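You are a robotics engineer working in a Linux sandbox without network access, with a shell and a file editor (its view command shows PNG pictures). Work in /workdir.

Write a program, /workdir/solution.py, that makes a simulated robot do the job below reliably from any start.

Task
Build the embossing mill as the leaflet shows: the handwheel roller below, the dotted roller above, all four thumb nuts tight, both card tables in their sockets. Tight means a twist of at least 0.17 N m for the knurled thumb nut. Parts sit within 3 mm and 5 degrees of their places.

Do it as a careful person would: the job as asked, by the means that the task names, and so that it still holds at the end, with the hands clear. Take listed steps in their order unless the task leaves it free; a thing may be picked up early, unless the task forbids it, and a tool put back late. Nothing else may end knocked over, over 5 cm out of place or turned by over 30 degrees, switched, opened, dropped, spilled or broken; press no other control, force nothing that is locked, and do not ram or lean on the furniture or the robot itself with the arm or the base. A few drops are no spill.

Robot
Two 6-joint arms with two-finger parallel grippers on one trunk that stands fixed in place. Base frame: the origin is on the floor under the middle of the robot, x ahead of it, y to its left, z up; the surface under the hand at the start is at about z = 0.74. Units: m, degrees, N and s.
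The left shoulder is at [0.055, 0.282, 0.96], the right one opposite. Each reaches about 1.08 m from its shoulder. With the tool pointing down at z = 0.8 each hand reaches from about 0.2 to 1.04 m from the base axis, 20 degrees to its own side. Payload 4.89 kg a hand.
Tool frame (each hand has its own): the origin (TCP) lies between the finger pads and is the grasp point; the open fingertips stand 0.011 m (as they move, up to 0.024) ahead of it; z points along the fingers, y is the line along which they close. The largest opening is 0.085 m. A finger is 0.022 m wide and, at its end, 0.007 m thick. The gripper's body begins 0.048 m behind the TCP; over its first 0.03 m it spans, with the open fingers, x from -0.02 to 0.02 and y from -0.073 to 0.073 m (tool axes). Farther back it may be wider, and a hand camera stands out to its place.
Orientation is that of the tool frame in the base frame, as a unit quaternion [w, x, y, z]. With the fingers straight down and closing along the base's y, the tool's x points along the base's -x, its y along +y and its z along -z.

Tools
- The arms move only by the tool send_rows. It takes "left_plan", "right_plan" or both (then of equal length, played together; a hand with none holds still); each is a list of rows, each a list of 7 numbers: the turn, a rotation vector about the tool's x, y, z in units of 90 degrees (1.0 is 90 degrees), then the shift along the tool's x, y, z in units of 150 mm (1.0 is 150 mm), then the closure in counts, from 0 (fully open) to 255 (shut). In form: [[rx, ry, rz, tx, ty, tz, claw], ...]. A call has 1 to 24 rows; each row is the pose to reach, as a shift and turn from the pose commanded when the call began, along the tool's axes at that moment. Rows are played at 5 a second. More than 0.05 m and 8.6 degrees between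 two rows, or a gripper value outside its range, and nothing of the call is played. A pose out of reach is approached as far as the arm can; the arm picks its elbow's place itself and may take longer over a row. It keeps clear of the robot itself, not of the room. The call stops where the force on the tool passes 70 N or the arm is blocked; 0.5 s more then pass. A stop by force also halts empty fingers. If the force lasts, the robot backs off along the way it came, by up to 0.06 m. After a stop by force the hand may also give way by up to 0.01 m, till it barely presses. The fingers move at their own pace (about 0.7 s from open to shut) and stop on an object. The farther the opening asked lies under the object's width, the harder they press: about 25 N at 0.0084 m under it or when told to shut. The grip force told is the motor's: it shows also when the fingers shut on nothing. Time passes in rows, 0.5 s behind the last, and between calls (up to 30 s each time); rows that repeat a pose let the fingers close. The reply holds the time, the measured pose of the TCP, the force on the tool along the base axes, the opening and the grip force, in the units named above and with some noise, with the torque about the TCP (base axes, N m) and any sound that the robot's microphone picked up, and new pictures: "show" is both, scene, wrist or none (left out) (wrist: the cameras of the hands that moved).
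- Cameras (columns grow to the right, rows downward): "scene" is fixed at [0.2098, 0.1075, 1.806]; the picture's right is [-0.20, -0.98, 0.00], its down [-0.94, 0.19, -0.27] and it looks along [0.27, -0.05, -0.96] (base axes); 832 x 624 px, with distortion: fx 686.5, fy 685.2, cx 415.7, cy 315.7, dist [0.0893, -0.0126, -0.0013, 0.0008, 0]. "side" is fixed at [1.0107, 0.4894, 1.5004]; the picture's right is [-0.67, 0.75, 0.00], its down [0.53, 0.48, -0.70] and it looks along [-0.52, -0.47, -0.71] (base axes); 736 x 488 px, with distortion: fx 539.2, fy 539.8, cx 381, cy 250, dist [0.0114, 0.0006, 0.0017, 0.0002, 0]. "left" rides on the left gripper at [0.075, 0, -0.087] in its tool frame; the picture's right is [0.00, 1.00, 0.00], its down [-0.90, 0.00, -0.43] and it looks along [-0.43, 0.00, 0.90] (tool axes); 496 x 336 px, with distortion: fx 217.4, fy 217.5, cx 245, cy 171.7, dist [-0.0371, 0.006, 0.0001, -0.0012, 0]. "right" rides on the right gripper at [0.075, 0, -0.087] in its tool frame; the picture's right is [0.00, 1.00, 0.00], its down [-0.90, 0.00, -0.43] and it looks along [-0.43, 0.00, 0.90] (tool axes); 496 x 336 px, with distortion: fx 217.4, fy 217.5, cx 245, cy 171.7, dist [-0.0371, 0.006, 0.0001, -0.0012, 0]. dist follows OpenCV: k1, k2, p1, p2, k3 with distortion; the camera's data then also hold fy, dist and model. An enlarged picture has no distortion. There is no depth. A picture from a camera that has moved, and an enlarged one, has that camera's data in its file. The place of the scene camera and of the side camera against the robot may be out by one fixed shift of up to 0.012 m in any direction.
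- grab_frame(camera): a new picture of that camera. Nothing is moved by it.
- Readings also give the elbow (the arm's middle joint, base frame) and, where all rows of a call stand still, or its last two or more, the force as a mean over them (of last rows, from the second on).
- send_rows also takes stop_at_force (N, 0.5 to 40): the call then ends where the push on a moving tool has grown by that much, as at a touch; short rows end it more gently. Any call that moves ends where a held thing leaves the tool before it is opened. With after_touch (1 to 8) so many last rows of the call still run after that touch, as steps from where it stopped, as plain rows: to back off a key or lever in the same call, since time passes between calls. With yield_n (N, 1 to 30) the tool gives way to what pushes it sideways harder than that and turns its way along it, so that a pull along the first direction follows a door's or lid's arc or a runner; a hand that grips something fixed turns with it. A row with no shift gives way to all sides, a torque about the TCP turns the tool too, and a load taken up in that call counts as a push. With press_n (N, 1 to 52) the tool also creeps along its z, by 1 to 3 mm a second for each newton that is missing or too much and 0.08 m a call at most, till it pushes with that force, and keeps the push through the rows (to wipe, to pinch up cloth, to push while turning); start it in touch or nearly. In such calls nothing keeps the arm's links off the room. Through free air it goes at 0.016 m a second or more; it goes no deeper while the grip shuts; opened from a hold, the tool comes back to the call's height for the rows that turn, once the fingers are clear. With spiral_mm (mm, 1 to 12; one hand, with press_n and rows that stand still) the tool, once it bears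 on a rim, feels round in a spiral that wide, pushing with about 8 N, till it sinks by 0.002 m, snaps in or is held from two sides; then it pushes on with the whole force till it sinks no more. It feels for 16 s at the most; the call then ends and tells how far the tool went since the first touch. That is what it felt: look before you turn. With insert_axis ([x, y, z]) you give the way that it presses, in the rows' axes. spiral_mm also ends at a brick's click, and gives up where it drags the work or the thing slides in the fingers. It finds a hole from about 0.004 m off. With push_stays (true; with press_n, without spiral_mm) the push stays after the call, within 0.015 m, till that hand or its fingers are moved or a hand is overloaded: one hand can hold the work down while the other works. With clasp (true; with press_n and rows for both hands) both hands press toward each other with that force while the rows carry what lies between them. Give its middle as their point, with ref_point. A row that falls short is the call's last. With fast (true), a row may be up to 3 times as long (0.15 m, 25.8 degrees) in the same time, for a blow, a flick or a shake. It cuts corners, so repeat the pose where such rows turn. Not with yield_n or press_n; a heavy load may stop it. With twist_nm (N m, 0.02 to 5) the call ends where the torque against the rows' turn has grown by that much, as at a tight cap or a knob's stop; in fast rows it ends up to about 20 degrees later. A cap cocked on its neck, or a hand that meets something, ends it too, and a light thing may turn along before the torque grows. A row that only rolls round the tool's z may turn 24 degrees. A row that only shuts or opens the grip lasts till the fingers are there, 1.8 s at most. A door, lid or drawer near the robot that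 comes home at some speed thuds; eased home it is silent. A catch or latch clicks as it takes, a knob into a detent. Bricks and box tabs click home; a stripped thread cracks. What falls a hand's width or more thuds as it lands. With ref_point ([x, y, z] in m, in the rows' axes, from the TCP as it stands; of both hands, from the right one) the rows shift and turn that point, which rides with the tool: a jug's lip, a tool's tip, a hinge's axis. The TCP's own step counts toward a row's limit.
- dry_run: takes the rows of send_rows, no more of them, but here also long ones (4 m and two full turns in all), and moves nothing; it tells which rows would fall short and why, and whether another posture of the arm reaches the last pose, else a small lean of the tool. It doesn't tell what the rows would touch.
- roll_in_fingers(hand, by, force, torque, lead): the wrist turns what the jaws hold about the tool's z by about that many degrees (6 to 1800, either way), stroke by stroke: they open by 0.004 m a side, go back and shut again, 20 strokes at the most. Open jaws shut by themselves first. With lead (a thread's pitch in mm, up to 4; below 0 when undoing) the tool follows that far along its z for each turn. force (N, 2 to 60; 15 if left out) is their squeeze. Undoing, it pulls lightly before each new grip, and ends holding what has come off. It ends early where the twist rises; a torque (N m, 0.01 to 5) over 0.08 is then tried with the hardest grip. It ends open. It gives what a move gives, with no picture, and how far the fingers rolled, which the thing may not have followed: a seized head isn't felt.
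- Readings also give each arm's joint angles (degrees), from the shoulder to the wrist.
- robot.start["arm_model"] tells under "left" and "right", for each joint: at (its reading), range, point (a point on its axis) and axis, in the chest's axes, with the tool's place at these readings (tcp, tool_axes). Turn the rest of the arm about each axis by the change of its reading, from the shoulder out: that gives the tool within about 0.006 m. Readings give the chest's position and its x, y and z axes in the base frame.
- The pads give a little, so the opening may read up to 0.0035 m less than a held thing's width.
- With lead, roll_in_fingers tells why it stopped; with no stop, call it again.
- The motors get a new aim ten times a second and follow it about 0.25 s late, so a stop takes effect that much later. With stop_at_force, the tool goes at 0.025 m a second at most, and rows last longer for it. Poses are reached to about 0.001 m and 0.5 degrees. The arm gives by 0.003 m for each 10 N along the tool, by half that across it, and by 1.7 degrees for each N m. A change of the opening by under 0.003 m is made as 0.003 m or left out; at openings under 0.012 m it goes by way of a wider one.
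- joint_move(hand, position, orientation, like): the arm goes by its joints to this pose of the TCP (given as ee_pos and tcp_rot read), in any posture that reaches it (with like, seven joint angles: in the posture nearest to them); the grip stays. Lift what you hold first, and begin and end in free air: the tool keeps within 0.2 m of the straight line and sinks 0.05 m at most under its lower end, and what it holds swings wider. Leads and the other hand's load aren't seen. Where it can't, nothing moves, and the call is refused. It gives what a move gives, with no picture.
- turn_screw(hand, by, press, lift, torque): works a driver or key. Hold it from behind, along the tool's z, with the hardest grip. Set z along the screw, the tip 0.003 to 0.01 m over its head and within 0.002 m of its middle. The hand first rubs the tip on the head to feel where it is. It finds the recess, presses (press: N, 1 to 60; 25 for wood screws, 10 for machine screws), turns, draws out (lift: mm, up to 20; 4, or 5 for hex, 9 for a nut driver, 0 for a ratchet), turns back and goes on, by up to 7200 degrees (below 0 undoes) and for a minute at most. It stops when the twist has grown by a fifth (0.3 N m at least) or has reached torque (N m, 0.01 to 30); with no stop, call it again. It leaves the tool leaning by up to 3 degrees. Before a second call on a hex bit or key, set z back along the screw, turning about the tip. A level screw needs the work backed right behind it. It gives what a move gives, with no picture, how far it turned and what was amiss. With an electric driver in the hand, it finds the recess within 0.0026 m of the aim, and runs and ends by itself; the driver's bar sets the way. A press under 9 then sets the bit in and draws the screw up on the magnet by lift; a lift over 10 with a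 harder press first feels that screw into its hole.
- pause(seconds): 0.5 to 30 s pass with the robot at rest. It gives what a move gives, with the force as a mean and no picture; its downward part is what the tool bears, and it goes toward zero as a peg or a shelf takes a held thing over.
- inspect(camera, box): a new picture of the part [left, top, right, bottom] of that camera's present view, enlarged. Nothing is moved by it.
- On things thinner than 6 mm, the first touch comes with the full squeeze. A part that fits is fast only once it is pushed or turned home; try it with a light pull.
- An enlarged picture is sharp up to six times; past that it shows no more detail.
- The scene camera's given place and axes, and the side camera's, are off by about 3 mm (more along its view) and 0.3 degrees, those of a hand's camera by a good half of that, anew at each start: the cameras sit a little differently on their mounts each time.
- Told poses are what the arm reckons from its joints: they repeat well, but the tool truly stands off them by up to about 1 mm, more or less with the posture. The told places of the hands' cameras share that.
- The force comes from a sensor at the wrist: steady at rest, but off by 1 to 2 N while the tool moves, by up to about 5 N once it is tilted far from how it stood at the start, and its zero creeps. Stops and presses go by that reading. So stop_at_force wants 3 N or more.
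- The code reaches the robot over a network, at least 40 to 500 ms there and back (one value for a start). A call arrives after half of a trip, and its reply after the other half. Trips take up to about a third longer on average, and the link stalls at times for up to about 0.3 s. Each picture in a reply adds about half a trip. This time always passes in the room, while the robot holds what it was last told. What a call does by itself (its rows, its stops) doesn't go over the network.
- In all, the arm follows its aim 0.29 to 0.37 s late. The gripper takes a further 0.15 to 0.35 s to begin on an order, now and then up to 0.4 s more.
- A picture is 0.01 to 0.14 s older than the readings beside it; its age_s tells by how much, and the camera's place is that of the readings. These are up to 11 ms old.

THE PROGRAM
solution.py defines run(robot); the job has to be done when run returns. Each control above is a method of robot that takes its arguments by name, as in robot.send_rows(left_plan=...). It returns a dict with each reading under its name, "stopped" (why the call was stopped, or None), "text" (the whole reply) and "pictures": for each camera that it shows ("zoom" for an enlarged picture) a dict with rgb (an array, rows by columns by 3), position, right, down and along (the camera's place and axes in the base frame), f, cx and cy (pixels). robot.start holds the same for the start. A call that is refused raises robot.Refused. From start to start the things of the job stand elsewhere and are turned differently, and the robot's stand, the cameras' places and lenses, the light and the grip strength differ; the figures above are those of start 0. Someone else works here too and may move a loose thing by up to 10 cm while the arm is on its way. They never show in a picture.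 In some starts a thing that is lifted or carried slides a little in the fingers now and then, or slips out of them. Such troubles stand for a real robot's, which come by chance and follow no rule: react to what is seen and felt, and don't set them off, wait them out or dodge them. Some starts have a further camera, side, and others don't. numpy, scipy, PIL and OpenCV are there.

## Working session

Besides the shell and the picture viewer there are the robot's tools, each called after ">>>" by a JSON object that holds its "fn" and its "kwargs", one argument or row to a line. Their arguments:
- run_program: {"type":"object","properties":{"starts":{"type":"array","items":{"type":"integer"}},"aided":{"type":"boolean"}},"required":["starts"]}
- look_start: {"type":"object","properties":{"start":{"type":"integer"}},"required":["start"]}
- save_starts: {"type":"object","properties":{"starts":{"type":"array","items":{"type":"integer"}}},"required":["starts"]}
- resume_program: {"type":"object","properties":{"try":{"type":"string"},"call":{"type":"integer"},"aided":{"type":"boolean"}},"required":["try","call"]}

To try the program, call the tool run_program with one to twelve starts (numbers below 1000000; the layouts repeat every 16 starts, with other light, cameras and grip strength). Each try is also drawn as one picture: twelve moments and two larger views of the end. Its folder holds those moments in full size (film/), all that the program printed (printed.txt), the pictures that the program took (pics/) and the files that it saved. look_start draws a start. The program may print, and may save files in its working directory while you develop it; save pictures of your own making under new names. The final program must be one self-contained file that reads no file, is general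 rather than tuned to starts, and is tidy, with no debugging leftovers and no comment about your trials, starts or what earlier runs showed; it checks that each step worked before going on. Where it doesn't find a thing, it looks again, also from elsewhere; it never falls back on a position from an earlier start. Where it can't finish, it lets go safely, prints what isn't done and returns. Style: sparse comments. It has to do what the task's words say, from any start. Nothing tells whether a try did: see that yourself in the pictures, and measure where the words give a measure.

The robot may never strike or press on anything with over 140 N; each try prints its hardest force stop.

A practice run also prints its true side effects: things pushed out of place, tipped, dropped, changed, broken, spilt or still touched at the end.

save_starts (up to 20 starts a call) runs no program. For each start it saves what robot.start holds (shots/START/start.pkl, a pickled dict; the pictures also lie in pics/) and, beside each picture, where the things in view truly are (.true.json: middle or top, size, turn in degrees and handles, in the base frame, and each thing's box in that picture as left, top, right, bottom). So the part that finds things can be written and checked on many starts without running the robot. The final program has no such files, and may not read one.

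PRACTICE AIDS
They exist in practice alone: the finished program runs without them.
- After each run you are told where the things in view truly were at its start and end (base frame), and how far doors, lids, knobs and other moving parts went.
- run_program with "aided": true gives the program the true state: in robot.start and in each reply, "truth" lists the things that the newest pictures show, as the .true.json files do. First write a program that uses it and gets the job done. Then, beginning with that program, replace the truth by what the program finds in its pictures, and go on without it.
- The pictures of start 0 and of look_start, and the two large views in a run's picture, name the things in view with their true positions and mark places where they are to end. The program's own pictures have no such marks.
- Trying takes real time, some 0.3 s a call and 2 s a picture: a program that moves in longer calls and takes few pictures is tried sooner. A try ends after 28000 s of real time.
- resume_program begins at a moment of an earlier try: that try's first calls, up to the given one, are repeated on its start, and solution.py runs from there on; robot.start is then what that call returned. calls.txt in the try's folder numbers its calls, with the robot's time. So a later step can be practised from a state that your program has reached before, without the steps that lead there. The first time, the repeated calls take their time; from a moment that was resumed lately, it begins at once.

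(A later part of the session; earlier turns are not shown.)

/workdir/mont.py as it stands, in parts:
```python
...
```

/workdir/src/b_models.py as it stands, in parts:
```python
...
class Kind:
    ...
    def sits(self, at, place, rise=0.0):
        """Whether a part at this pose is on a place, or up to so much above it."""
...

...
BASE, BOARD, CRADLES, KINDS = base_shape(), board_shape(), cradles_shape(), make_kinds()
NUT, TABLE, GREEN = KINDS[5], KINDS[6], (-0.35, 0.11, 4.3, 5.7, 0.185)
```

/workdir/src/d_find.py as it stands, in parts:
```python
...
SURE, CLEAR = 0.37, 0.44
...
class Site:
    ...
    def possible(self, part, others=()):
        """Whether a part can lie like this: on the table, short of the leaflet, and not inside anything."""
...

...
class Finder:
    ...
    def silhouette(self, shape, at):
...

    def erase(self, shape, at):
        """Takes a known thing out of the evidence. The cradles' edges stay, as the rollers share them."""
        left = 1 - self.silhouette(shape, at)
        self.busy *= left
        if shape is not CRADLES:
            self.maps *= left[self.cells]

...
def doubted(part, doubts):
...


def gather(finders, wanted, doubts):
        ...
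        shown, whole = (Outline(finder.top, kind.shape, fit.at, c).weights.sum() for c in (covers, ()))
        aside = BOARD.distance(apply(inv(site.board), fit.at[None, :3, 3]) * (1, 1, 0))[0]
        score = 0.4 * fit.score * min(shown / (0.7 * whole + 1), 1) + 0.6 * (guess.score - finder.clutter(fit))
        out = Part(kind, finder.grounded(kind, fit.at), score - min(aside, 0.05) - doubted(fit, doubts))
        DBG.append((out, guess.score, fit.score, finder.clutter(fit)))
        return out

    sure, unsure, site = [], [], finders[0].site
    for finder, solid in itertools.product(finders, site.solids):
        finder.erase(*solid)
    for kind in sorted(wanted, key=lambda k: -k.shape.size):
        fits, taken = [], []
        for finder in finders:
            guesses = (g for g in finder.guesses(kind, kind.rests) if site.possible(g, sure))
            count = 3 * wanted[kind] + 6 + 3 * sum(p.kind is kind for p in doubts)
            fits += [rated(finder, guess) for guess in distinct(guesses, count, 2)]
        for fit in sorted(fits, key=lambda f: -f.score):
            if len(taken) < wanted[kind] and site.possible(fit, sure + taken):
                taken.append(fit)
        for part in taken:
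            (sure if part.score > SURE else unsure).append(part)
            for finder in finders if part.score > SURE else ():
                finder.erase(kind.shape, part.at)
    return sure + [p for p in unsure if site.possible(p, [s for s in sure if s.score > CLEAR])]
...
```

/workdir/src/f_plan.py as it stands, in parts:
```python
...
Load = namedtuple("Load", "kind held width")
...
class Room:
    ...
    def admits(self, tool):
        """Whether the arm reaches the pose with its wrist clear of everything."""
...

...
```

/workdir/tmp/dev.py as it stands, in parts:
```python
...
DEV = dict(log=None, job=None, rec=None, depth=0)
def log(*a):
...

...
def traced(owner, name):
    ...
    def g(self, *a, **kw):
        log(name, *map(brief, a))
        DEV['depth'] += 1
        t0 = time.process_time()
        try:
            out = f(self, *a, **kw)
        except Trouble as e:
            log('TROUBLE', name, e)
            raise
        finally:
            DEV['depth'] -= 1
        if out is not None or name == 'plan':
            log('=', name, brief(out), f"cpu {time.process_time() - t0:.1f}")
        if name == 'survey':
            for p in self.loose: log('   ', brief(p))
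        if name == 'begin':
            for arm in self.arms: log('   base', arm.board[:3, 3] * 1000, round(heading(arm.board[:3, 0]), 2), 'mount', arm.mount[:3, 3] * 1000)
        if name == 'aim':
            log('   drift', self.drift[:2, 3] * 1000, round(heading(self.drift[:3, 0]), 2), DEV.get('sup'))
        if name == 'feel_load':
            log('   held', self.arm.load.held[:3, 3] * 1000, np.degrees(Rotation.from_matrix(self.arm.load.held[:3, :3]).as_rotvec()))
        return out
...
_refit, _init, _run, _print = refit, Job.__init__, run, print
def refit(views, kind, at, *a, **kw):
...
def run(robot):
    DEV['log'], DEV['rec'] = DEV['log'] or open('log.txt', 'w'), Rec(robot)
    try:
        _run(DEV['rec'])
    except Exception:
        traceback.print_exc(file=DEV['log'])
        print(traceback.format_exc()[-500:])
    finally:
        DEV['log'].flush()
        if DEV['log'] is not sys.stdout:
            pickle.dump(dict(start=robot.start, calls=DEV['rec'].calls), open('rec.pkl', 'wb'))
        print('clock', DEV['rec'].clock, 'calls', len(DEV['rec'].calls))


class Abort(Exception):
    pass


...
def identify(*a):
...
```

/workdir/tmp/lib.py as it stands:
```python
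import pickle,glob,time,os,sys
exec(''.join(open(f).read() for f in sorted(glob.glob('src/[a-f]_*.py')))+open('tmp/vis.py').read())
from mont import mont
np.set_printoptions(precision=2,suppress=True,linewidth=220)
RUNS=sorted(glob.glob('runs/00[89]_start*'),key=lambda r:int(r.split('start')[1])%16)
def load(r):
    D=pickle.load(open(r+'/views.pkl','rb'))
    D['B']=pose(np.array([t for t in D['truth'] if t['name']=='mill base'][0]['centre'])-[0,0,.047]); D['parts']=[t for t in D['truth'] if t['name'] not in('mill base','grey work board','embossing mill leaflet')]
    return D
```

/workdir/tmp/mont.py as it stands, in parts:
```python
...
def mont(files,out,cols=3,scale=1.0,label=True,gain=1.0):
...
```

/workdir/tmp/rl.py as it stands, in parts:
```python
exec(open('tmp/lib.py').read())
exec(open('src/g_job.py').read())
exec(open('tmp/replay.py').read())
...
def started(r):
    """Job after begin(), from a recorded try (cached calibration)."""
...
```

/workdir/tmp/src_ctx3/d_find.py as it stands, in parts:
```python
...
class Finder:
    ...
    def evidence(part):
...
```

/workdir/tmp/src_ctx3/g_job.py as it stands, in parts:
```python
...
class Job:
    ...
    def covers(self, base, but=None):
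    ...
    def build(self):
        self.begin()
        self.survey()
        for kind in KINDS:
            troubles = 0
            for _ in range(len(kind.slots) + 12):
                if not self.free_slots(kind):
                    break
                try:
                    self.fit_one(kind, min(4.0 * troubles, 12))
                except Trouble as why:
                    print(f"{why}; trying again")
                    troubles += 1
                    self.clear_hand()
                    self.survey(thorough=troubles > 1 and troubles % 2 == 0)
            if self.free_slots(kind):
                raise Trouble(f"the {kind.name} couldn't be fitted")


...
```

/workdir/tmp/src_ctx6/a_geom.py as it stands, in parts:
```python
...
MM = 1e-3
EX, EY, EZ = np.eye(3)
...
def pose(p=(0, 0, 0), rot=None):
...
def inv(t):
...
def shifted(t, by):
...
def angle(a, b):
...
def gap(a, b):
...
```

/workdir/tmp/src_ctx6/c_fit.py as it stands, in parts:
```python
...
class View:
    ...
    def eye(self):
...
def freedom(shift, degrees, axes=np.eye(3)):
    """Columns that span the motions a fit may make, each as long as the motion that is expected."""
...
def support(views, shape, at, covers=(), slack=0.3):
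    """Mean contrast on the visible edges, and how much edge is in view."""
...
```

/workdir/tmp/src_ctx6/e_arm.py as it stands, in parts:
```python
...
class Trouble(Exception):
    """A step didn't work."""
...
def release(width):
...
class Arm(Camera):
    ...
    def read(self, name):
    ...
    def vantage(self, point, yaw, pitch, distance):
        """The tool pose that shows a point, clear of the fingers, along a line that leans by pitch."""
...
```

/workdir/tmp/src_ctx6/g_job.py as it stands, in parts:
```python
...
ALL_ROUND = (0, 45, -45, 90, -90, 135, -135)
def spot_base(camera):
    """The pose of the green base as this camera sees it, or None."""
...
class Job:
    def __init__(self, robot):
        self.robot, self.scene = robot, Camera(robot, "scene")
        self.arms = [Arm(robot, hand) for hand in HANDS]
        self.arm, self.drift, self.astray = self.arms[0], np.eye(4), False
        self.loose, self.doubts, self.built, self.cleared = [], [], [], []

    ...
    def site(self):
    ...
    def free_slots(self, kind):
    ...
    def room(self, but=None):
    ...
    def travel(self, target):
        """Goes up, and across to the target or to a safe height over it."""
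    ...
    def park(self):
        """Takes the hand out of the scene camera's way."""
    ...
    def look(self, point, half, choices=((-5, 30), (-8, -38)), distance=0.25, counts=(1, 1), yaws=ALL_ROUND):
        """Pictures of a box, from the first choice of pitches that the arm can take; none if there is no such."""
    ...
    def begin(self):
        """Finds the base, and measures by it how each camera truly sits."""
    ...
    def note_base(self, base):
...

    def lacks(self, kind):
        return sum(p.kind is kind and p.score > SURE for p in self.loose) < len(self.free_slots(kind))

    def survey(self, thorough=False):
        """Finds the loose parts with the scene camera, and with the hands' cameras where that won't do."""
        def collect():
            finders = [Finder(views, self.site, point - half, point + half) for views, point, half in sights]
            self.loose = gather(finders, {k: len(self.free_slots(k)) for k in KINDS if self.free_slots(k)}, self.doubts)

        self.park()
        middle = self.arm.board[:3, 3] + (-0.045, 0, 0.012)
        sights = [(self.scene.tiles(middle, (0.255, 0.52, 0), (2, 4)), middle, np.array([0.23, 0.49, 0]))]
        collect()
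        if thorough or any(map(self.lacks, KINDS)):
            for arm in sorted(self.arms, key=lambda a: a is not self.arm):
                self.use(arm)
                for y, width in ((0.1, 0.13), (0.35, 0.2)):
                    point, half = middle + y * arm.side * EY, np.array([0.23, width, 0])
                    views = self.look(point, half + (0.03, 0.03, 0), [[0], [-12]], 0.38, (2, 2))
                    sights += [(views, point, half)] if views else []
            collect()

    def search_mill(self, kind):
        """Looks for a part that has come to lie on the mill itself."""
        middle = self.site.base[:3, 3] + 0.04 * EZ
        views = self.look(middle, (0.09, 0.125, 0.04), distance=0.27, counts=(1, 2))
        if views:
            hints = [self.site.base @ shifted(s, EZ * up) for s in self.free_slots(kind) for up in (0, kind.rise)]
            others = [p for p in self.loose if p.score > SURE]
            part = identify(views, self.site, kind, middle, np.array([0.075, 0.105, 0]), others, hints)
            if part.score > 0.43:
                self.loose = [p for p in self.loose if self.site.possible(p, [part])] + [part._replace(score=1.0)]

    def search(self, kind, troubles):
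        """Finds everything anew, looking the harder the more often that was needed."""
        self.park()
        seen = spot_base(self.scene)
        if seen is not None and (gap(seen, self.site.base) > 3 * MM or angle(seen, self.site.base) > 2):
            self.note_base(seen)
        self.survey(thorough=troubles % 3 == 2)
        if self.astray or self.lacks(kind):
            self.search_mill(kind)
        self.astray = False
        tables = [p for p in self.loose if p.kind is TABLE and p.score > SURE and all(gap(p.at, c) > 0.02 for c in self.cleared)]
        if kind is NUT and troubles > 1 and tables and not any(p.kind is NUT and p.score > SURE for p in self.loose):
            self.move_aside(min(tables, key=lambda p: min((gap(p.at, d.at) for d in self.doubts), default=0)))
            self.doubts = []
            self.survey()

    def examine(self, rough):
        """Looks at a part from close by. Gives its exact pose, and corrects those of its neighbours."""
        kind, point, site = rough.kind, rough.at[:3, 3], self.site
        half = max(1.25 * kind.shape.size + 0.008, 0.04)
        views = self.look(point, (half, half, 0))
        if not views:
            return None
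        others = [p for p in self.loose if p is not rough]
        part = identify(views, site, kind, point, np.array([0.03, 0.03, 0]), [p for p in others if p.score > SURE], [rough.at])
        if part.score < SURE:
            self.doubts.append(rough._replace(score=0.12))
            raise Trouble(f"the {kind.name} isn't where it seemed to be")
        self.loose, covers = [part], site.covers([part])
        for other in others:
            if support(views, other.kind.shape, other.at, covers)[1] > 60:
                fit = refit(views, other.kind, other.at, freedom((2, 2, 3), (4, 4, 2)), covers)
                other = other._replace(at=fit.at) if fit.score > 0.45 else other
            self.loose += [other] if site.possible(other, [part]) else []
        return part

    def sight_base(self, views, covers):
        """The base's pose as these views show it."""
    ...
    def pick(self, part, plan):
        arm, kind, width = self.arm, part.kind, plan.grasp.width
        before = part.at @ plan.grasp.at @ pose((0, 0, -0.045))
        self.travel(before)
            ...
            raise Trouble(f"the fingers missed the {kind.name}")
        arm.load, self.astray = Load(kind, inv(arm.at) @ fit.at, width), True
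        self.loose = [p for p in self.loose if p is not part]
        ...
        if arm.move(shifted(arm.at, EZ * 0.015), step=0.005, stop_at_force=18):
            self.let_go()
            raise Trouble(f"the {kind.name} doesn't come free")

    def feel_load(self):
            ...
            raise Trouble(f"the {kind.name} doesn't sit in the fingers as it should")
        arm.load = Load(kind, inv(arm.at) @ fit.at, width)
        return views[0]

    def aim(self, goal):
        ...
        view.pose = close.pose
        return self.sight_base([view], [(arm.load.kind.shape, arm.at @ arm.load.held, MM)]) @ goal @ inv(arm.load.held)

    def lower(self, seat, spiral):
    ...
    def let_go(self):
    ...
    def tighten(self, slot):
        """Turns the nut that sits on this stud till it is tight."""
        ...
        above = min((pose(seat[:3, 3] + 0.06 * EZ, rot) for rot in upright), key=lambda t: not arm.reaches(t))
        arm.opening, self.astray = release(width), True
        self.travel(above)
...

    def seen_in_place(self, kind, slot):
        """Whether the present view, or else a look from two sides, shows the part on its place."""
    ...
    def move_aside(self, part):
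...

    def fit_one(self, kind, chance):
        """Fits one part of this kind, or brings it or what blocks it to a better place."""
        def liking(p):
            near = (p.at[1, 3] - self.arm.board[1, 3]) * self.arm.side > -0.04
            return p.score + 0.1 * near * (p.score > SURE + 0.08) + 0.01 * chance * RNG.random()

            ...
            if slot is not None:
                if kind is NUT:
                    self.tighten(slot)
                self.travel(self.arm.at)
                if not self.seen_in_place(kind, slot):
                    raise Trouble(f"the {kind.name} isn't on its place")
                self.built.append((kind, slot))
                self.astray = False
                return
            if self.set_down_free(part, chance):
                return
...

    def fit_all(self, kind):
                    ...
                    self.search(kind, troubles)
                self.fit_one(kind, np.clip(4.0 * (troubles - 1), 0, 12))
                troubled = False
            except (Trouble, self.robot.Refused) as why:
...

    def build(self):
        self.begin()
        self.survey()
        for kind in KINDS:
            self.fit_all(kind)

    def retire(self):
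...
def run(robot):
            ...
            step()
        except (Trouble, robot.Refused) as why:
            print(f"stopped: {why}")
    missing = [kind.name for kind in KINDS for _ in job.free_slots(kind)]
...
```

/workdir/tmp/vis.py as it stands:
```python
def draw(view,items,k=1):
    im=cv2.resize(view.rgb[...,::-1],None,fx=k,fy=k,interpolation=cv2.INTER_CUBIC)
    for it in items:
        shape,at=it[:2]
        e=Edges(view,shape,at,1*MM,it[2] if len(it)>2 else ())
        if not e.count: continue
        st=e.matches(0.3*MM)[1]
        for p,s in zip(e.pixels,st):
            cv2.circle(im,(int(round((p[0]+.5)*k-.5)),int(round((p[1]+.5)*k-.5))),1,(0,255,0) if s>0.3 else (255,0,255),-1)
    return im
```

```bash
cd /workdir && grep -h "drift" runs/01[47]_start*/log.txt | sed 's/.*\[\([0-9.]*\), \([0-9.]*\)\]$/\1 \2/' | sort -n | awk '{a[NR]=$0} END{for(i=1;i<=12;i++) printf "%s | ", a[i]; print ""; print NR, a[int(NR/20)], a[int(NR/2)]}'; python3 - <<'E'
def sub(f,a,b):
    s=open(f).read(); assert s.count(a)==1,(f,a,s.count(a)); open(f,'w').write(s.replace(a,b))
f='src/g_job.py'
s=open(f).read()
a=s.index('    def search_mill'); b=s.index('    def examine')
s=s[:a]+'''    def search_mill(self, kind):
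        """Looks on the mill itself: finishes a part that sits on its place, or gives one that lies there loose."""
        middle = self.site.base[:3, 3] + 0.04 * EZ
        views = self.look(middle, (0.09, 0.125, 0.04), distance=0.27, counts=(1, 2))
        if not views:
            return None
        base, hints = self.sight_base(views, []), []
        for slot, up in itertools.product(self.free_slots(kind), {0, kind.rise}):
            hints.append(base @ shifted(slot, EZ * up))
            fit = refit(views, kind, hints[-1], freedom((1, 1, 2), 1), self.site.covers())
            if fit.score - doubted(fit, self.doubts) > CLEAR and kind.sits(fit.at, base @ slot, kind.rise):
                self.doubts.append(fit._replace(score=0.08))
                return self.finish(kind, slot)
        part = identify(views, self.site, kind, middle, np.array([0.075, 0.105, 0]), self.sure(), hints)
        return part._replace(score=part.score - doubted(part, self.doubts)) if part.score > SURE else None

    def search(self, kind, troubles):
        """Finds everything anew, looking the harder the more often that was needed."""
        stray = self.search_mill(kind)
        self.park()
        seen = spot_base(self.scene)
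        if seen is not None and (gap(seen, self.site.base) > 3 * MM or angle(seen, self.site.base) > 2):
            self.note_base(seen)
        self.survey(thorough=troubles % 3 == 2)
        if stray and (stray.score > CLEAR or not self.sure(kind)):
            self.loose = [p for p in self.loose if self.site.possible(p, [stray])]
            self.loose.append(stray._replace(score=1.0) if stray.score > CLEAR else stray)
        tables = [p for p in self.sure(TABLE) if all(gap(p.at, c) > 0.02 for c in self.cleared)]
        if kind is NUT and troubles > 1 and tables and self.free_slots(NUT) and not self.sure(NUT):
            self.move_aside(min(tables, key=lambda p: min((gap(p.at, d.at) for d in self.doubts), default=0)))
            self.doubts = []
            self.survey()

'''+s[b:]
open(f,'w').write(s)
sub(f,'''    def lacks(self, kind):
        return sum(p.kind is kind and p.score > SURE for p in self.loose) < len(self.free_slots(kind))
''','''    def sure(self, kind=None):
        return [p for p in self.loose if p.score > SURE and kind in (None, p.kind)]
''')
sub(f,"if thorough or any(map(self.lacks, KINDS)):","if thorough or any(len(self.sure(k)) < len(self.free_slots(k)) for k in KINDS):")
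sub(f,"views = self.look(point, half + (0.03, 0.03, 0), [[0], [-12]], 0.38, (2, 2))",
      "views = self.look(point - 0.02 * EX, half + (0.03, 0.03, 0), [[0], [-12], [12]], 0.46, (2, 2))")
sub(f,"self.arm, self.drift, self.astray = self.arms[0], np.eye(4), False","self.arm, self.drift = self.arms[0], np.eye(4)")
sub(f,"arm.load, self.astray = Load(kind, inv(arm.at) @ fit.at, width), True","arm.load = Load(kind, inv(arm.at) @ fit.at, width)")
sub(f,"        self.let_go()\n        self.astray = False\n","        self.let_go()\n")
sub(f,"arm.opening, self.astray = release(width), True","arm.opening = release(width)")
sub(f,'''                if kind is NUT:
                    self.tighten(slot)
                self.travel(self.arm.at)
                if not self.seen_in_place(kind, slot):
                    raise Trouble(f"the {kind.name} isn't on its place")
                self.built.append((kind, slot))
                self.astray = False
                return
''','''                return self.finish(kind, slot)
''')
sub(f,'''    def fit_one(self, kind, chance):''','''    def finish(self, kind, slot):
        """Tightens a nut that is on its stud, and checks the part."""
        if kind is NUT:
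            self.tighten(slot)
        self.travel(self.arm.at)
        if not self.seen_in_place(kind, slot):
            raise Trouble(f"the {kind.name} isn't on its place")
        self.built.append((kind, slot))

    def fit_one(self, kind, chance):''')
sub(f,'''                self.fit_one(kind, np.clip(4.0 * (troubles - 1), 0, 12))
''','''                if self.free_slots(kind):
                    self.fit_one(kind, np.clip(4.0 * (troubles - 1), 0, 12))
''')
sub(f,"(p.score > SURE + 0.08)","(p.score > CLEAR)")
sub(f,'''        except (Trouble, robot.Refused) as why:
            print(f"stopped: {why}")''','''        except Exception as why:
            print(f"stopped: {why}")''')
sub('tmp/dev.py','class Abort(Exception)','class Abort(BaseException)')
sub('tmp/dev.py','''    try:
        _run(DEV['rec'])
    except Exception:''','''    try:
        _run(DEV['rec'])
    except (Exception, Abort):''')
sub('tmp/dev.py','''        except Trouble as e:
            log('TROUBLE', name, e)
            raise
''','''        except Trouble as e:
            log('TROUBLE', name, e)
            raise
        except Exception:
            traceback.print_exc(file=DEV['log'])
            raise
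''')
E
grep -n astray src/*; cat tmp/t29.py | head -30
```

```text
0.0 0.0 | 0.0 0.0 | 0.51 320.68 | 0.51 60.21 | 0.52 310.48 | 0.53 160.69 | 0.53 18.66 | 0.53 267.43 | 0.53 91.39 | 0.54 186.86 | 0.55 123.28 | 0.55 314.24 | 
394 0.56 57.24 0.69 100.51
exec(open('tmp/rl.py').read())
job,F=started('014_172'); Arm.could=lambda s,*w:True
job.built=[(k,s) for k in KINDS[:5] for s in k.slots]
yaws=(0, 45, -45, 90, -90, 135, -135)
def ok(arm,room,point,pitches):
    for more,yaw in itertools.product((0,.05),yaws):
        tools=[arm.vantage(point,yaw*arm.side,p,.25+more) for p in pitches]
        if all(room.admits(t) and room.clearance(t,WIDEST)>5*MM for t in tools): return True
for bx in (0.482,0.682):
  for a in job.arms: a.board=pose((bx,0.01,0.749))
  B=job.arm.board; print(bx)
  for x in np.arange(.14,-.28,-.04):
    line=''
    for y in np.arange(.52,-.53,-.04):
        p=apply(B,(x,y,.008)); c='.'
        for arm in sorted(job.arms,key=lambda a:-a.side*y)[:1]:
            job.arm=arm; room=job.room()
            c='a' if ok(arm,room,p,(-5,30)) else 'b' if ok(arm,room,p,(-8,-38)) else '.'
            ups=[pose(p+EZ*.02,turn(EZ,w)@turn(EY,t)@DOWN) for t in (0,15,30,45) for w in range(0,360,30)]
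            if not any(room.admits(u) and arm.reaches(shifted(u,EZ*.11)) for u in ups): c=c.upper().replace('.','#')
        line+=c
    print(f'{x:5.2f}',line)
```

```bash
cd /workdir && grep -B12 "drift.*\[0.0, 0.0\]" runs/01[47]_start*/log.txt | grep "drift\| aim \|held\|send" | sed 's/  */ /g' | cut -c1-200 | head -12
python3 - <<'E'
def sub(f,a,b):
    s=open(f).read(); assert s.count(a)==1,(f,a,s.count(a)); open(f,'w').write(s.replace(a,b))
sub('src/g_job.py','''        return self.sight_base([view], [(arm.load.kind.shape, arm.at @ arm.load.held, MM)]) @ goal @ inv(arm.load.held)
''','''        load = [(arm.load.kind.shape, arm.at @ arm.load.held, MM)]
        base = self.sight_base([view], load)
        share, seen = support([view], BASE, base, self.site.covers()[1:] + load)
        if share < 0.25 and seen > 40:
            raise Trouble("the base has moved")
        return base @ goal @ inv(arm.load.held)
''')
E
cat > tmp/t36.py <<'E'
exec(open('tmp/rl.py').read())
job,F=started('014_172'); Arm.could=lambda s,*w:True
for bx,by in itertools.product((0.47,0.53,0.6,0.65,0.69),(-.07,0,.07)):
    for a in job.arms: a.board=pose((bx,by,0.749))
    line=[]
    for arm in job.arms:
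        job.arm=arm; room=job.room()
        for y in (.1,.35):
            p=arm.board[:3,3]+(-.065,y*arm.side,.012)
            line.append(next(((pi,m,yaw) for pi,m,yaw in itertools.product((0,-12,12),(0,.05),ALL_ROUND) if room.admits(arm.vantage(p,yaw*arm.side,pi,.46+m))),None))
    print(bx,by,line)
E
python3 tmp/t36.py | head -20; python3 -c "
import json,glob
for n in range(16):
    T=json.load(open(f'shots/{n}/pics/000_scene.true.json'))['things']; b=[t for t in T if t['name']=='mill base'][0]; c=json.load(open(f'shots/{n}/pics/000_scene.json')); print(n,b['centre'][:2],c['position'],len(T),end=' | ')
"
```

```text
runs/017_start189/log.txt- 984 1667 - send r 5 [-251.6 -163.3 137. ] z[ 34.9 1.9 -45.4] h93.1 w21.1 g23 [ 0.9 -0.2 1.4] 
runs/017_start189/log.txt- 985 1671 - send r 17 [-14.6 55.6 130.5] z[-32. 32.3 -34.9] h44.9 w21.1 g24 [ 4. -1.4 -3. ] 
runs/017_start189/log.txt- 985 1671 aim [-28. 70. 92.5]
runs/017_start189/log.txt- 986 1671 held [-2.5 -0.2 24.5] [95. 94.8 48.4]
runs/017_start189/log.txt- 987 1671 = aim [-14.8 56.3 108.9] z[-32.7 32.8 -33.7] h44.9 cpu 0.2
runs/017_start189/log.txt: 987 1671 drift [ 0.1 -0.9] 0.05 [0.0, 0.0]
runs/017_start189/log.txt- 988 1673 - send r 2 [-14.7 56. 121.5] z[-32.4 32.9 -34. ] h44.5 w21.1 g24 [ 3.9 -0.9 -3.2] 
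runs/017_start189/log.txt- 988 1673 aim [-28. 70. 92.5]
runs/017_start189/log.txt- 989 1673 held [-2.1 -0.7 24.4] [95.1 94.9 48.3]
runs/017_start189/log.txt- 990 1673 = aim [-14.5 56.5 108.6] z[-32.6 32.8 -33.8] h44.9 cpu 0.2
runs/017_start189/log.txt: 990 1673 drift [ 0.1 -0.9] 0.05 [0.0, 0.0]
0.47 -0.07 [(0, 0, 0), (0, 0, 0), (0, 0, 0), (0, 0, 0)]
0.47 0 [(0, 0, 0), (0, 0, 0), (0, 0, 0), (0, 0, 0)]
0.47 0.07 [(0, 0, 0), (0, 0, 0), (0, 0, 0), (0, 0, 0)]
0.53 -0.07 [(0, 0, 0), (0, 0, 0), (0, 0, 0), (0, 0, 0)]
0.53 0 [(0, 0, 0), (0, 0, 0), (0, 0, 0), (0, 0, 0)]
0.53 0.07 [(0, 0, 0), (0, 0, 0), (0, 0, 0), (0, 0, 0)]
0.6 -0.07 [(0, 0, 0), (0, 0, 0), (0, 0, 0), (0, 0, 0)]
0.6 0 [(0, 0, 0), (0, 0, 0), (0, 0, 0), (0, 0, 0)]
0.6 0.07 [(0, 0, 0), (0, 0, 0), (0, 0, 0), (0, 0, 0)]
0.65 -0.07 [(0, 0, 0), (0, 0, 0), (0, 0, 0), (0, 0, 0)]
0.65 0 [(0, 0, 0), (0, 0, 0), (0, 0, 0), (0, 0, 0)]
0.65 0.07 [(0, 0, 0), (0, 0, 0), (0, 0, 0), (0, 0, 0)]
0.69 -0.07 [(0, 0, 0), (0, 0, 0), (0, 0, 0), (0, 0, 0)]
0.69 0 [(0, 0, 0), (0, 0, 0), (0, 0, 0), (0, 0, 0)]
0.69 0.07 [(0, 0, 0), (0, 0, 0), (0, 0, 0), (0, 0, 0)]
0 [0.582, 0.04] [0.2098, 0.1075, 1.806] 16 | 1 [0.482, 0.04] [0.1113, -0.066, 1.8508] 16 | 2 [0.582, 0.04] [0.0696, 0.1143, 1.7805] 16 | 3 [0.682, 0.04] [0.6666, 0.0277, 2.1836] 16 | 4 [0.532, 0.04] [0.0998, 0.0149, 1.7591] 16 | 5 [0.582, 0.04] [0.2647, -0.1443, 1.8156] 16 | 6 [0.582, 0.04] [0.2152, -0.2277, 1.7822] 16 | 7 [0.582, 0.04] [0.1277, -0.0101, 1.7806] 16 | 8 [0.532, 0.04] [0.1049, 0.1155, 1.7979] 16 | 9 [0.482, -0.01] [-0.013, -0.0031, 1.4796] 16 | 10 [0.482, 0.04] [0.1448, 0.0439, 1.8695] 16 | 11 [0.482, 0.04] [0.0961, 0.0109, 1.8295] 16 | 12 [0.532, 0.04] [0.0593, 0.0719, 1.7438] 16 | 13 [0.682, 0.04] [0.1089, 0.1426, 2.146] 16 | 14 [0.482, 0.04] [0.2121, 0.1399, 1.7973]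 16 | 15 [0.582, 0.04] [0.2924, -0.153, 1.8466] 16 | 
```

```bash
cd /workdir && python3 -c "
import json,glob,numpy as np
seen={}
for f in glob.glob('shots/*/pics/000_scene.json')+glob.glob('runs/*/pics/000_scene.json'):
    c=json.load(open(f)); seen[tuple(np.round(c['position'],2))]=f.split('/')[1]
print(len(seen))
for p,n in sorted(seen.items()):
    if not(-0.05<p[0]<0.35 and abs(p[1])<.3 and p[2]>1.7): print(n,*p)
"; ls shots | wc -l; ls runs/017_start186/pics | head -5; df -h /workdir | tail -1
```

```text
61
007_start9 -0.01 -0.0 1.48
017_start186 0.18 0.81 1.43
3 0.67 0.03 2.18
014_start160 0.71 0.02 2.16
008_start19 0.74 0.02 1.81
017_start179 0.77 -0.06 1.79
012_start157 0.87 -0.02 1.83
012_start147 0.87 0.04 2.15
014_start163 0.94 -0.12 2.1
22
000_left.json
000_left.png
000_right.json
000_right.png
000_scene.json
/dev/vda        252G  5.6G   76G   7% /
```

>>> {"fn": "save_starts", "kwargs": {
  "starts": [200,201,202,203,204,205,206,207,208,209,210,211,212,213,214,215,216,217,218,219]
}}

```text
shots/200: start.pkl, pics/000_scene.true.json, pics/000_right.true.json, pics/000_left.true.json, pics/000_side.true.json
shots/201: start.pkl, pics/000_scene.true.json, pics/000_right.true.json, pics/000_left.true.json, pics/000_side.true.json
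shots/202: start.pkl, pics/000_scene.true.json, pics/000_right.true.json, pics/000_left.true.json, pics/000_side.true.json
shots/203: start.pkl, pics/000_scene.true.json, pics/000_right.true.json, pics/000_left.true.json, pics/000_side.true.json
shots/204: start.pkl, pics/000_scene.true.json, pics/000_right.true.json, pics/000_left.true.json, pics/000_side.true.json
shots/205: start.pkl, pics/000_scene.true.json, pics/000_right.true.json, pics/000_left.true.json, pics/000_side.true.json
shots/206: start.pkl, pics/000_scene.true.json, pics/000_right.true.json, pics/000_left.true.json, pics/000_side.true.json
shots/207: start.pkl, pics/000_scene.true.json, pics/000_right.true.json, pics/000_left.true.json, pics/000_side.true.json
shots/208: start.pkl, pics/000_scene.true.json, pics/000_right.true.json, pics/000_left.true.json, pics/000_side.true.json
shots/209: start.pkl, pics/000_scene.true.json, pics/000_right.true.json, pics/000_left.true.json, pics/000_side.true.json
shots/210: start.pkl, pics/000_scene.true.json, pics/000_right.true.json, pics/000_left.true.json, pics/000_side.true.json
shots/211: start.pkl, pics/000_scene.true.json, pics/000_right.true.json, pics/000_left.true.json, pics/000_side.true.json
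shots/212: start.pkl, pics/000_scene.true.json, pics/000_right.true.json, pics/000_left.true.json, pics/000_side.true.json
shots/213: start.pkl, pics/000_scene.true.json, pics/000_right.true.json, pics/000_left.true.json, pics/000_side.true.json
shots/214: start.pkl, pics/000_scene.true.json, pics/000_right.true.json, pics/000_left.true.json, pics/000_side.true.json
shots/215: start.pkl, pics/000_scene.true.json, pics/000_right.true.json, pics/000_left.true.json, pics/000_side.true.json
shots/216: start.pkl, pics/000_scene.true.json, pics/000_right.true.json, pics/000_left.true.json, pics/000_side.true.json
shots/217: start.pkl, pics/000_scene.true.json, pics/000_right.true.json, pics/000_left.true.json, pics/000_side.true.json
shots/218: start.pkl, pics/000_scene.true.json, pics/000_right.true.json, pics/000_left.true.json, pics/000_side.true.json
shots/219: start.pkl, pics/000_scene.true.json, pics/000_right.true.json, pics/000_left.true.json, pics/000_side.true.json
```

```bash
cd /workdir && python3 -c "
import json,glob,numpy as np
from mont import mont
fs=[]
for n in range(200,220):
    c=json.load(open(f'shots/{n}/pics/000_scene.json')); p=np.round(c['position'],2)
    print(n,*p,end=' | '); fs.append(f'shots/{n}/pics/000_scene.png')
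mont(fs,'tmp/a.jpg',5,.38)
"
```

```text
200 0.27 -0.22 1.8 | 201 0.11 0.13 1.81 | 202 0.04 -0.07 1.84 | 203 0.08 -0.1 1.82 | 204 0.14 -0.13 1.75 | 205 0.2 -0.03 1.81 | 206 0.06 0.08 1.8 | 207 0.61 -0.02 1.87 | 208 0.16 -0.14 1.77 | 209 0.2 -0.31 1.77 | 210 0.21 0.05 1.83 | 211 0.33 -0.19 1.78 | 212 0.15 0.02 1.81 | 213 0.16 -0.03 1.8 | 214 0.49 -0.17 1.84 | 215 0.25 -0.05 1.82 | 216 0.1 -0.17 1.77 | 217 0.17 0.06 1.83 | 218 -0.05 -0.03 1.81 | 219 0.29 -0.0 1.88 | 
```

View /workdir/tmp/a.jpg

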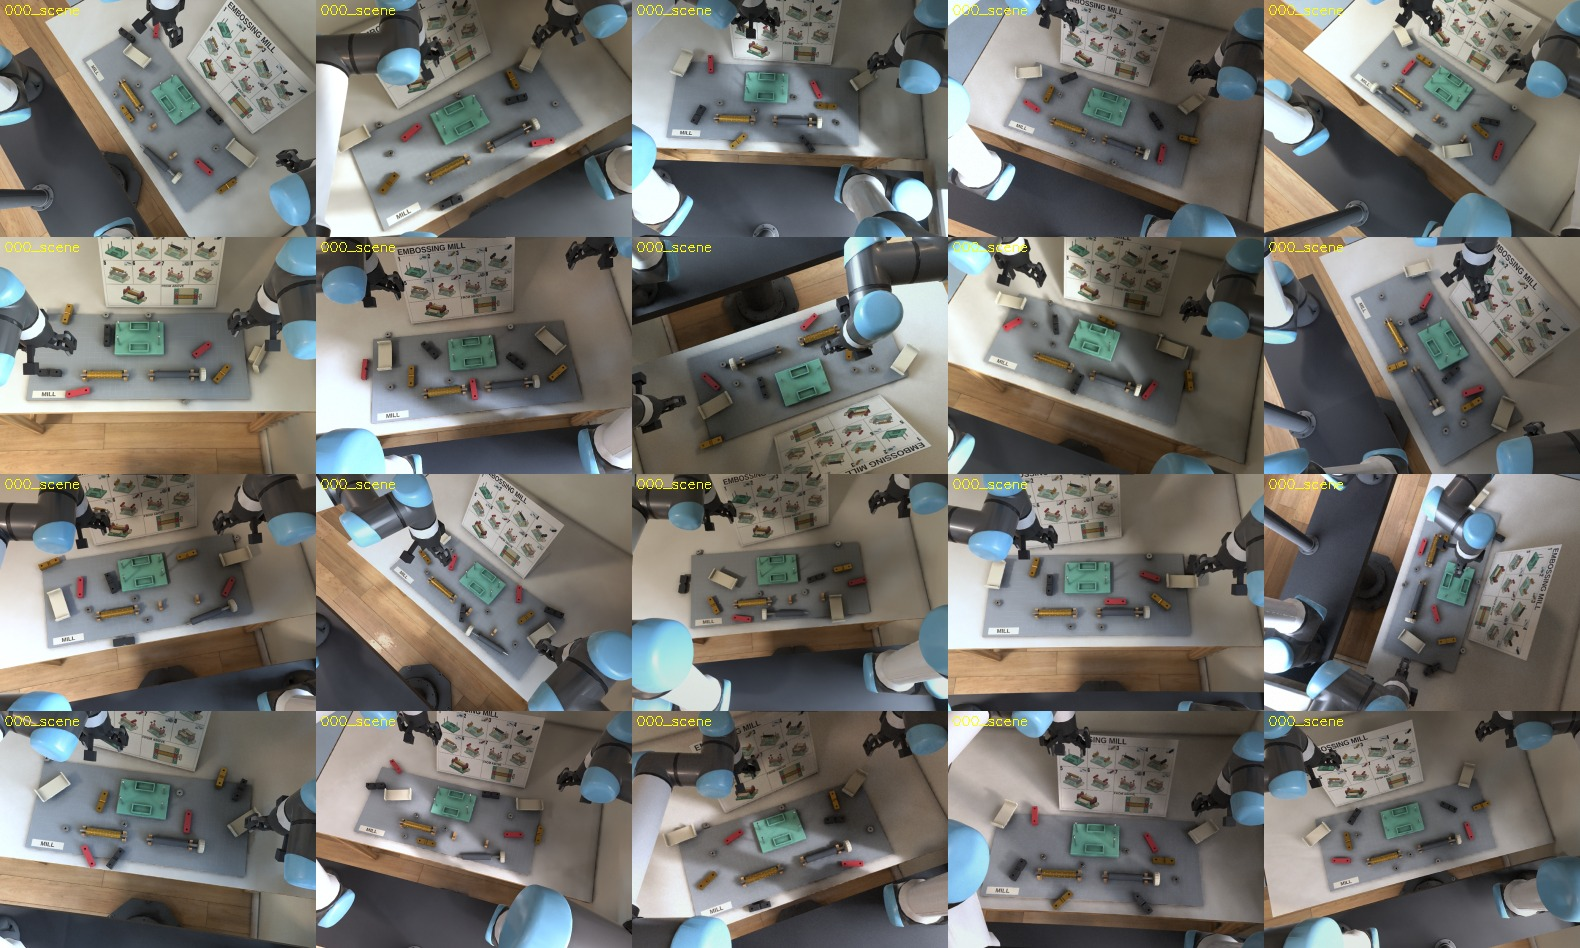

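```bash
cd /workdir && python3 - <<'E'
def sub(f,a,b):
    s=open(f).read(); assert s.count(a)==1,(f,a,s.count(a)); open(f,'w').write(s.replace(a,b))
sub('src/g_job.py','''        self.begin()
        self.survey()
        for kind in KINDS:
''','''        for last in (False, False, True):
            try:
                self.begin()
                self.survey()
                break
            except (Trouble, self.robot.Refused) as why:
                if last:
                    raise
                print(f"{why}; trying again")
                self.retire()
        for kind in KINDS:
''')
E
(timeout 560 python3 tmp/t18.py 0 2 > tmp/o1 2>&1 & timeout 560 python3 tmp/t18.py 1 2 > tmp/o2 2>&1; wait); cat tmp/o1 tmp/o2 | sed 's/(.*)//' | head -40
```

```text
art32 32 lo 72 59 /21  ha 53 /23  sp 71 71 /29  do 54 /31  be 67 64 /23  th 50 53 49 41 /38   ca 60 57 /30  
art19 30 lo 63 69 /16  ha 49 /21  sp 65 57 /33  do 55 /17  be 65 61 /10  th 50 55 57 56 /33   ca 65 60 /40  
art37 32 lo 65 63 /14  ha 52 /26  sp 69 38 /32  do 52 /20  be 68 55 /9  th 53 52 57 55 /35   ca 57 63 /28  
art39 32 lo 64 55 /21  ha 54 /25  sp 62 58 /29  do 56 /19  be 58 70 /21  th 49 49 55 51 /35   ca 62 64 /27  
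art25 31 lo 65 64 /21  ha 51 /25  sp 46 63 /25  do 57 /22  be 61 67 /13  th 50 53 52 48 /38   ca 56 59 /29  
art43 32 lo 68 64 /--  ha 57 /25  sp 68 63 /32  do 53 /24  be 63 62 /18  th 49 49 47 45 /36   ca 57 46 /31  
art45 34 lo 63 64 /26  ha 62 /23  sp 59 53 /26  do 57 /23  be 57 67 /23  th 45 50 48 42 /37   ca 52 52 /34  
rt113 32 lo 55 62 /--  ha 55 /24  sp 59 57 /28  do 54 /21  be 70 65 /30  th 48 53 51 49 /37   ca 52 63 /29  
rt130 32 lo 68 68 /25  ha 51 /22  sp 39 66 /36  do 51 /29  be 66 64 /15  th 48 46 39 49 /36   ca 61 53 /30  
rt144 32 lo 69 53 /22  ha 54 /20  sp 67 65 /26  do 51 /30  be 66 58 /24  th 42 51 46 43 /34   ca 59 58 /30  
rt147 30 lo 66 70 /12  ha 45 /31  sp 64 60 /25  do 56 /20  be 63 61 /--  th 56 54 60 56 /45   ca 64 62 /30  
rt157 23 lo 61 67 /1  ha 60 /24  sp 62 56 /29  do 55 /24  be 64 67 /-12  th 49 52 55 44 /35   ca 47 51 /33  
art34 31 lo 66 67 /--  ha 55 /25  sp 39 63 /28  do 51 /24  be 63 69 /13  th 53 50 42 50 /52   ca 55 57 /23  
art36 31 lo 68 62 /6  ha 54 /27  sp 62 67 /35  do 52 /19  be 60 61 /9  th 42 42 60 55 /40   ca 67 60 /35  
art38 35 lo 56 67 /16  ha 58 /22  sp 40 57 /22  do 57 /18  be 60 66 /27  th 54 53 54 54 /37   ca 53 69 /30  
art40 31 lo 70 56 /27  ha 46 /27  sp -- 60 /36  do 60 /22  be 50 65 /26  th 48 50 49 52 /46   ca 64 58 /32  
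art42 31 lo 59 62 /--  ha 56 /25  sp 64 58 /18  do 53 /25  be 66 68 /23  th 55 49 47 50 /35   ca 56 -- /36  
art44 31 lo 70 71 /18  ha 49 /20  sp 44 58 /28  do 54 /32  be 70 65 /16  th 49 54 57 59 /39   ca 59 67 /31  
art46 32 lo 68 70 /19  ha 54 /22  sp 65 65 /30  do 50 /22  be 58 62 /21  th 53 50 46 49 /35   ca 59 66 /28  
rt121 32 lo 68 63 /20  ha 54 /26  sp 49 60 /26  do 59 /26  be 67 67 /15  th 50 52 52 52 /35   ca 55 59 /26  
rt129 31 lo 62 61 /--  ha 51 /25  sp 66 57 /25  do 54 /19  be 69 59 /--  th 49 46 45 47 /38   ca 58 63 /24  
rt146 31 lo 67 67 /20  ha 51 /24  sp 56 62 /27  do 59 /25  be 65 69 /30  th 51 57 45 55 /42   ca 59 59 /29  
rt149 31 lo 69 68 /12  ha 59 /27  sp 67 51 /30  do 58 /24  be 73 68 /--  th 51 52 57 52 /36   ca 56 54 /34  
```

```bash
cd /workdir && (python3 tmp/t34.py 017_184:737,1499 017_189:1236 > tmp/o1 2>&1 & python3 tmp/t34.py 017_186:40,270 > tmp/o2 2>&1; wait); cat tmp/o1 tmp/o2 | head -50
```

```text
017_184 558 5 sights 8 built 67 s
    card ta [-28. 242.  24.] 0.62 [0.64 0.63 0.04]
    card ta [  74. -323.   24.] 0.58 [0.64 0.52 0.01]
    thumb n [-120.    4.    7.] 0.53 [0.64 0.48 0.07]
    thumb n [  11. -256.    7.] 0.51 [0.54 0.54 0.05]
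    thumb n [-92. 143.   7.] 0.5 [0.56 0.49 0.05]
    thumb n [-144.  -46.   39.] 0.46 [0.45 0.55 0.05]
017_184 1467 5 sights 11 built 68 s
    card ta [ -79. -279.   24.] 0.69 [0.72 0.7  0.03]
    card ta [  73. -322.   24.] 0.59 [0.64 0.52 0.01]
    thumb n [-143. -184.   39.] 0.47 [0.47 0.49 0.01]
017_189 1204 5 sights 11 built 65 s
    card ta [  -5. -260.   20.] 0.54 [0.52 0.62 0.04]
    card ta [ 90. 397.  19.] 0.5 [0.52 0.58 0.05]
    thumb n [-139. -186.   39.] 0.45 [0.44 0.52 0.03]
017_186 36 5 sights 0 built 120 s
    handwhe [-145. -114.   25.] 0.52 [0.52 0.58 0.04]
    dotted  [-145.  115.   27.] 0.57 [0.53 0.68 0.03]
    card ta [ 81. 348.  24.] 0.6 [0.63 0.62 0.04]
    card ta [  46. -391.   19.] 0.53 [0.52 0.68 0.07]
    lower b [ -71. -249.   10.] 0.62 [0.63 0.81 0.15]
    spacer  [-131.  263.   13.] 0.69 [0.63 0.85 0.04]
    bearing [ 96. 245.   8.] 0.69 [0.63 0.82 0.03]
    bearing [   1. -205.    9.] 0.65 [0.62 0.79 0.06]
    thumb n [-76. 185.   7.] 0.62 [0.66 0.69 0.09]
    thumb n [-101.   41.    7.] 0.58 [0.65 0.65 0.12]
    thumb n [-138. -291.    7.] 0.52 [0.59 0.55 0.08]
    thumb n [ -37. -115.    7.] 0.51 [0.57 0.55 0.09]
    lower b [-233.   94.    8.] 0.36 [0.41 0.56 0.16]
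    spacer  [ 138. -539.   31.] 0.32 [0.32 0.62 0.12]
017_186 266 5 sights 4 built 88 s
    dotted  [-146.  115.   22.] 0.58 [0.54 0.69 0.03]
    card ta [ 81. 348.  24.] 0.61 [0.64 0.62 0.04]
    card ta [  48. -394.   21.] 0.53 [0.58 0.6  0.06]
    bearing [ 96. 245.   8.] 0.69 [0.63 0.83 0.03]
    bearing [   1. -205.    9.] 0.64 [0.61 0.77 0.07]
    thumb n [-76. 185.   7.] 0.63 [0.66 0.72 0.09]
    thumb n [-100.   41.    7.] 0.57 [0.63 0.67 0.12]
    thumb n [-138. -291.    7.] 0.56 [0.6  0.61 0.08]
    thumb n [ -37. -114.    7.] 0.55 [0.59 0.62 0.08]
    spacer  [ 137. -538.   31.] 0.32 [0.31 0.62 0.1 ]
```

```bash
cd /workdir && python3 - <<'E'
def sub(f,a,b):
    s=open(f).read(); assert s.count(a)==1,(f,a,s.count(a)); open(f,'w').write(s.replace(a,b))
f='src/d_find.py'
sub(f,'''    def erase(self, shape, at):
        """Takes a known thing out of the evidence. The cradles' edges stay, as the rollers share them."""
        left = 1 - self.silhouette(shape, at)
        self.busy *= left
        if shape is not CRADLES:
''','''    def erase(self, shape, at, edges=True):
        """Takes a known thing out of the clutter, and out of the edges."""
        left = 1 - self.silhouette(shape, at)
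        self.busy *= left
        if edges:
''')
sub(f,'''    for finder, solid in itertools.product(finders, site.solids):
        finder.erase(*solid)
''','''    for finder, (shape, at) in itertools.product(finders, site.solids):
        finder.erase(shape, at, edges=shape is not CRADLES)
''')
sub(f,'''        for finder in finders:
            guesses = (g for g in finder.guesses(kind, kind.rests) if''','''        for finder in finders:
            # The ends of a roller lie against the cradles, so those edges stay till the rollers are found.
            finder.erase(CRADLES, site.board, edges=kind.axis != 1)
            guesses = (g for g in finder.guesses(kind, kind.rests) if''')
E
(python3 tmp/t34.py 017_184:737,1499 017_189:1236 > tmp/o1 2>&1 & timeout 200 python3 tmp/t18.py 1 4 > tmp/o2 2>&1; wait); cat tmp/o1 tmp/o2 | grep -v "card ta" | head -50; ./mk.sh dev
```

```text
017_184 558 5 sights 8 built 69 s
    thumb n [-120.    4.    7.] 0.53 [0.64 0.48 0.07]
    thumb n [  11. -256.    7.] 0.51 [0.54 0.54 0.05]
    thumb n [-92. 143.   7.] 0.5 [0.56 0.49 0.05]
    thumb n [-201.  322.   11.] 0.44 [0.51 0.67 0.23]
017_184 1467 5 sights 11 built 66 s
    thumb n [ -11. -102.   11.] 0.44 [0.29 0.91 0.01]
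017_189 1204 5 sights 11 built 63 s
    thumb n [-200.  322.   11.] 0.44 [0.51 0.68 0.23]
art34 32 lo 66 67 /--  ha 55 /25  sp 39 63 /28  do 51 /24  be 63 69 /13  th 53 50 41 50 /38  ( [0.47 0.48 0.08] [0.5  0.44 0.16] [-207  314] ) ca 55 57 /23  
art38 32 lo 56 67 /16  ha 58 /21  sp 40 57 /22  do 57 /18  be 60 66 /-1  th 53 53 54 53 /37  ( [0.57 0.59 0.06] [0.42 0.51 0.11] [ 133 -219] ) ca 53 69 /34  
art42 33 lo 59 62 /--  ha 56 /24  sp 64 58 /18  do 53 /24  be 66 68 /17  th 54 49 47 51 /35  ( [0.53 0.51 0.09] [0.46 0.44 0.17] [-204  313] ) ca 57 -- /36  
art46 29 lo 68 70 /--  ha 54 /22  sp 66 66 /29  do 50 /22  be 59 62 /14  th 53 50 46 49 /38  ( [0.53 0.5  0.1 ] [0.52 0.5  0.22] [-204  318] ) ca 59 67 /29  
rt129 31 lo 62 61 /--  ha 51 /25  sp 66 57 /27  do 54 /20  be 65 59 /--  th 48 46 45 47 /37  ( [0.55 0.43 0.09] [0.51 0.5  0.22] [-205  314] ) ca 58 65 /24  
rt149 32 lo 69 69 /13  ha 59 /27  sp 67 50 /32  do 58 /24  be 73 68 /--  th 51 52 57 51 /36  ( [0.56 0.55 0.08] [0.47 0.51 0.21] [-204  312] ) ca 56 54 /33  
1790 solution.py
```

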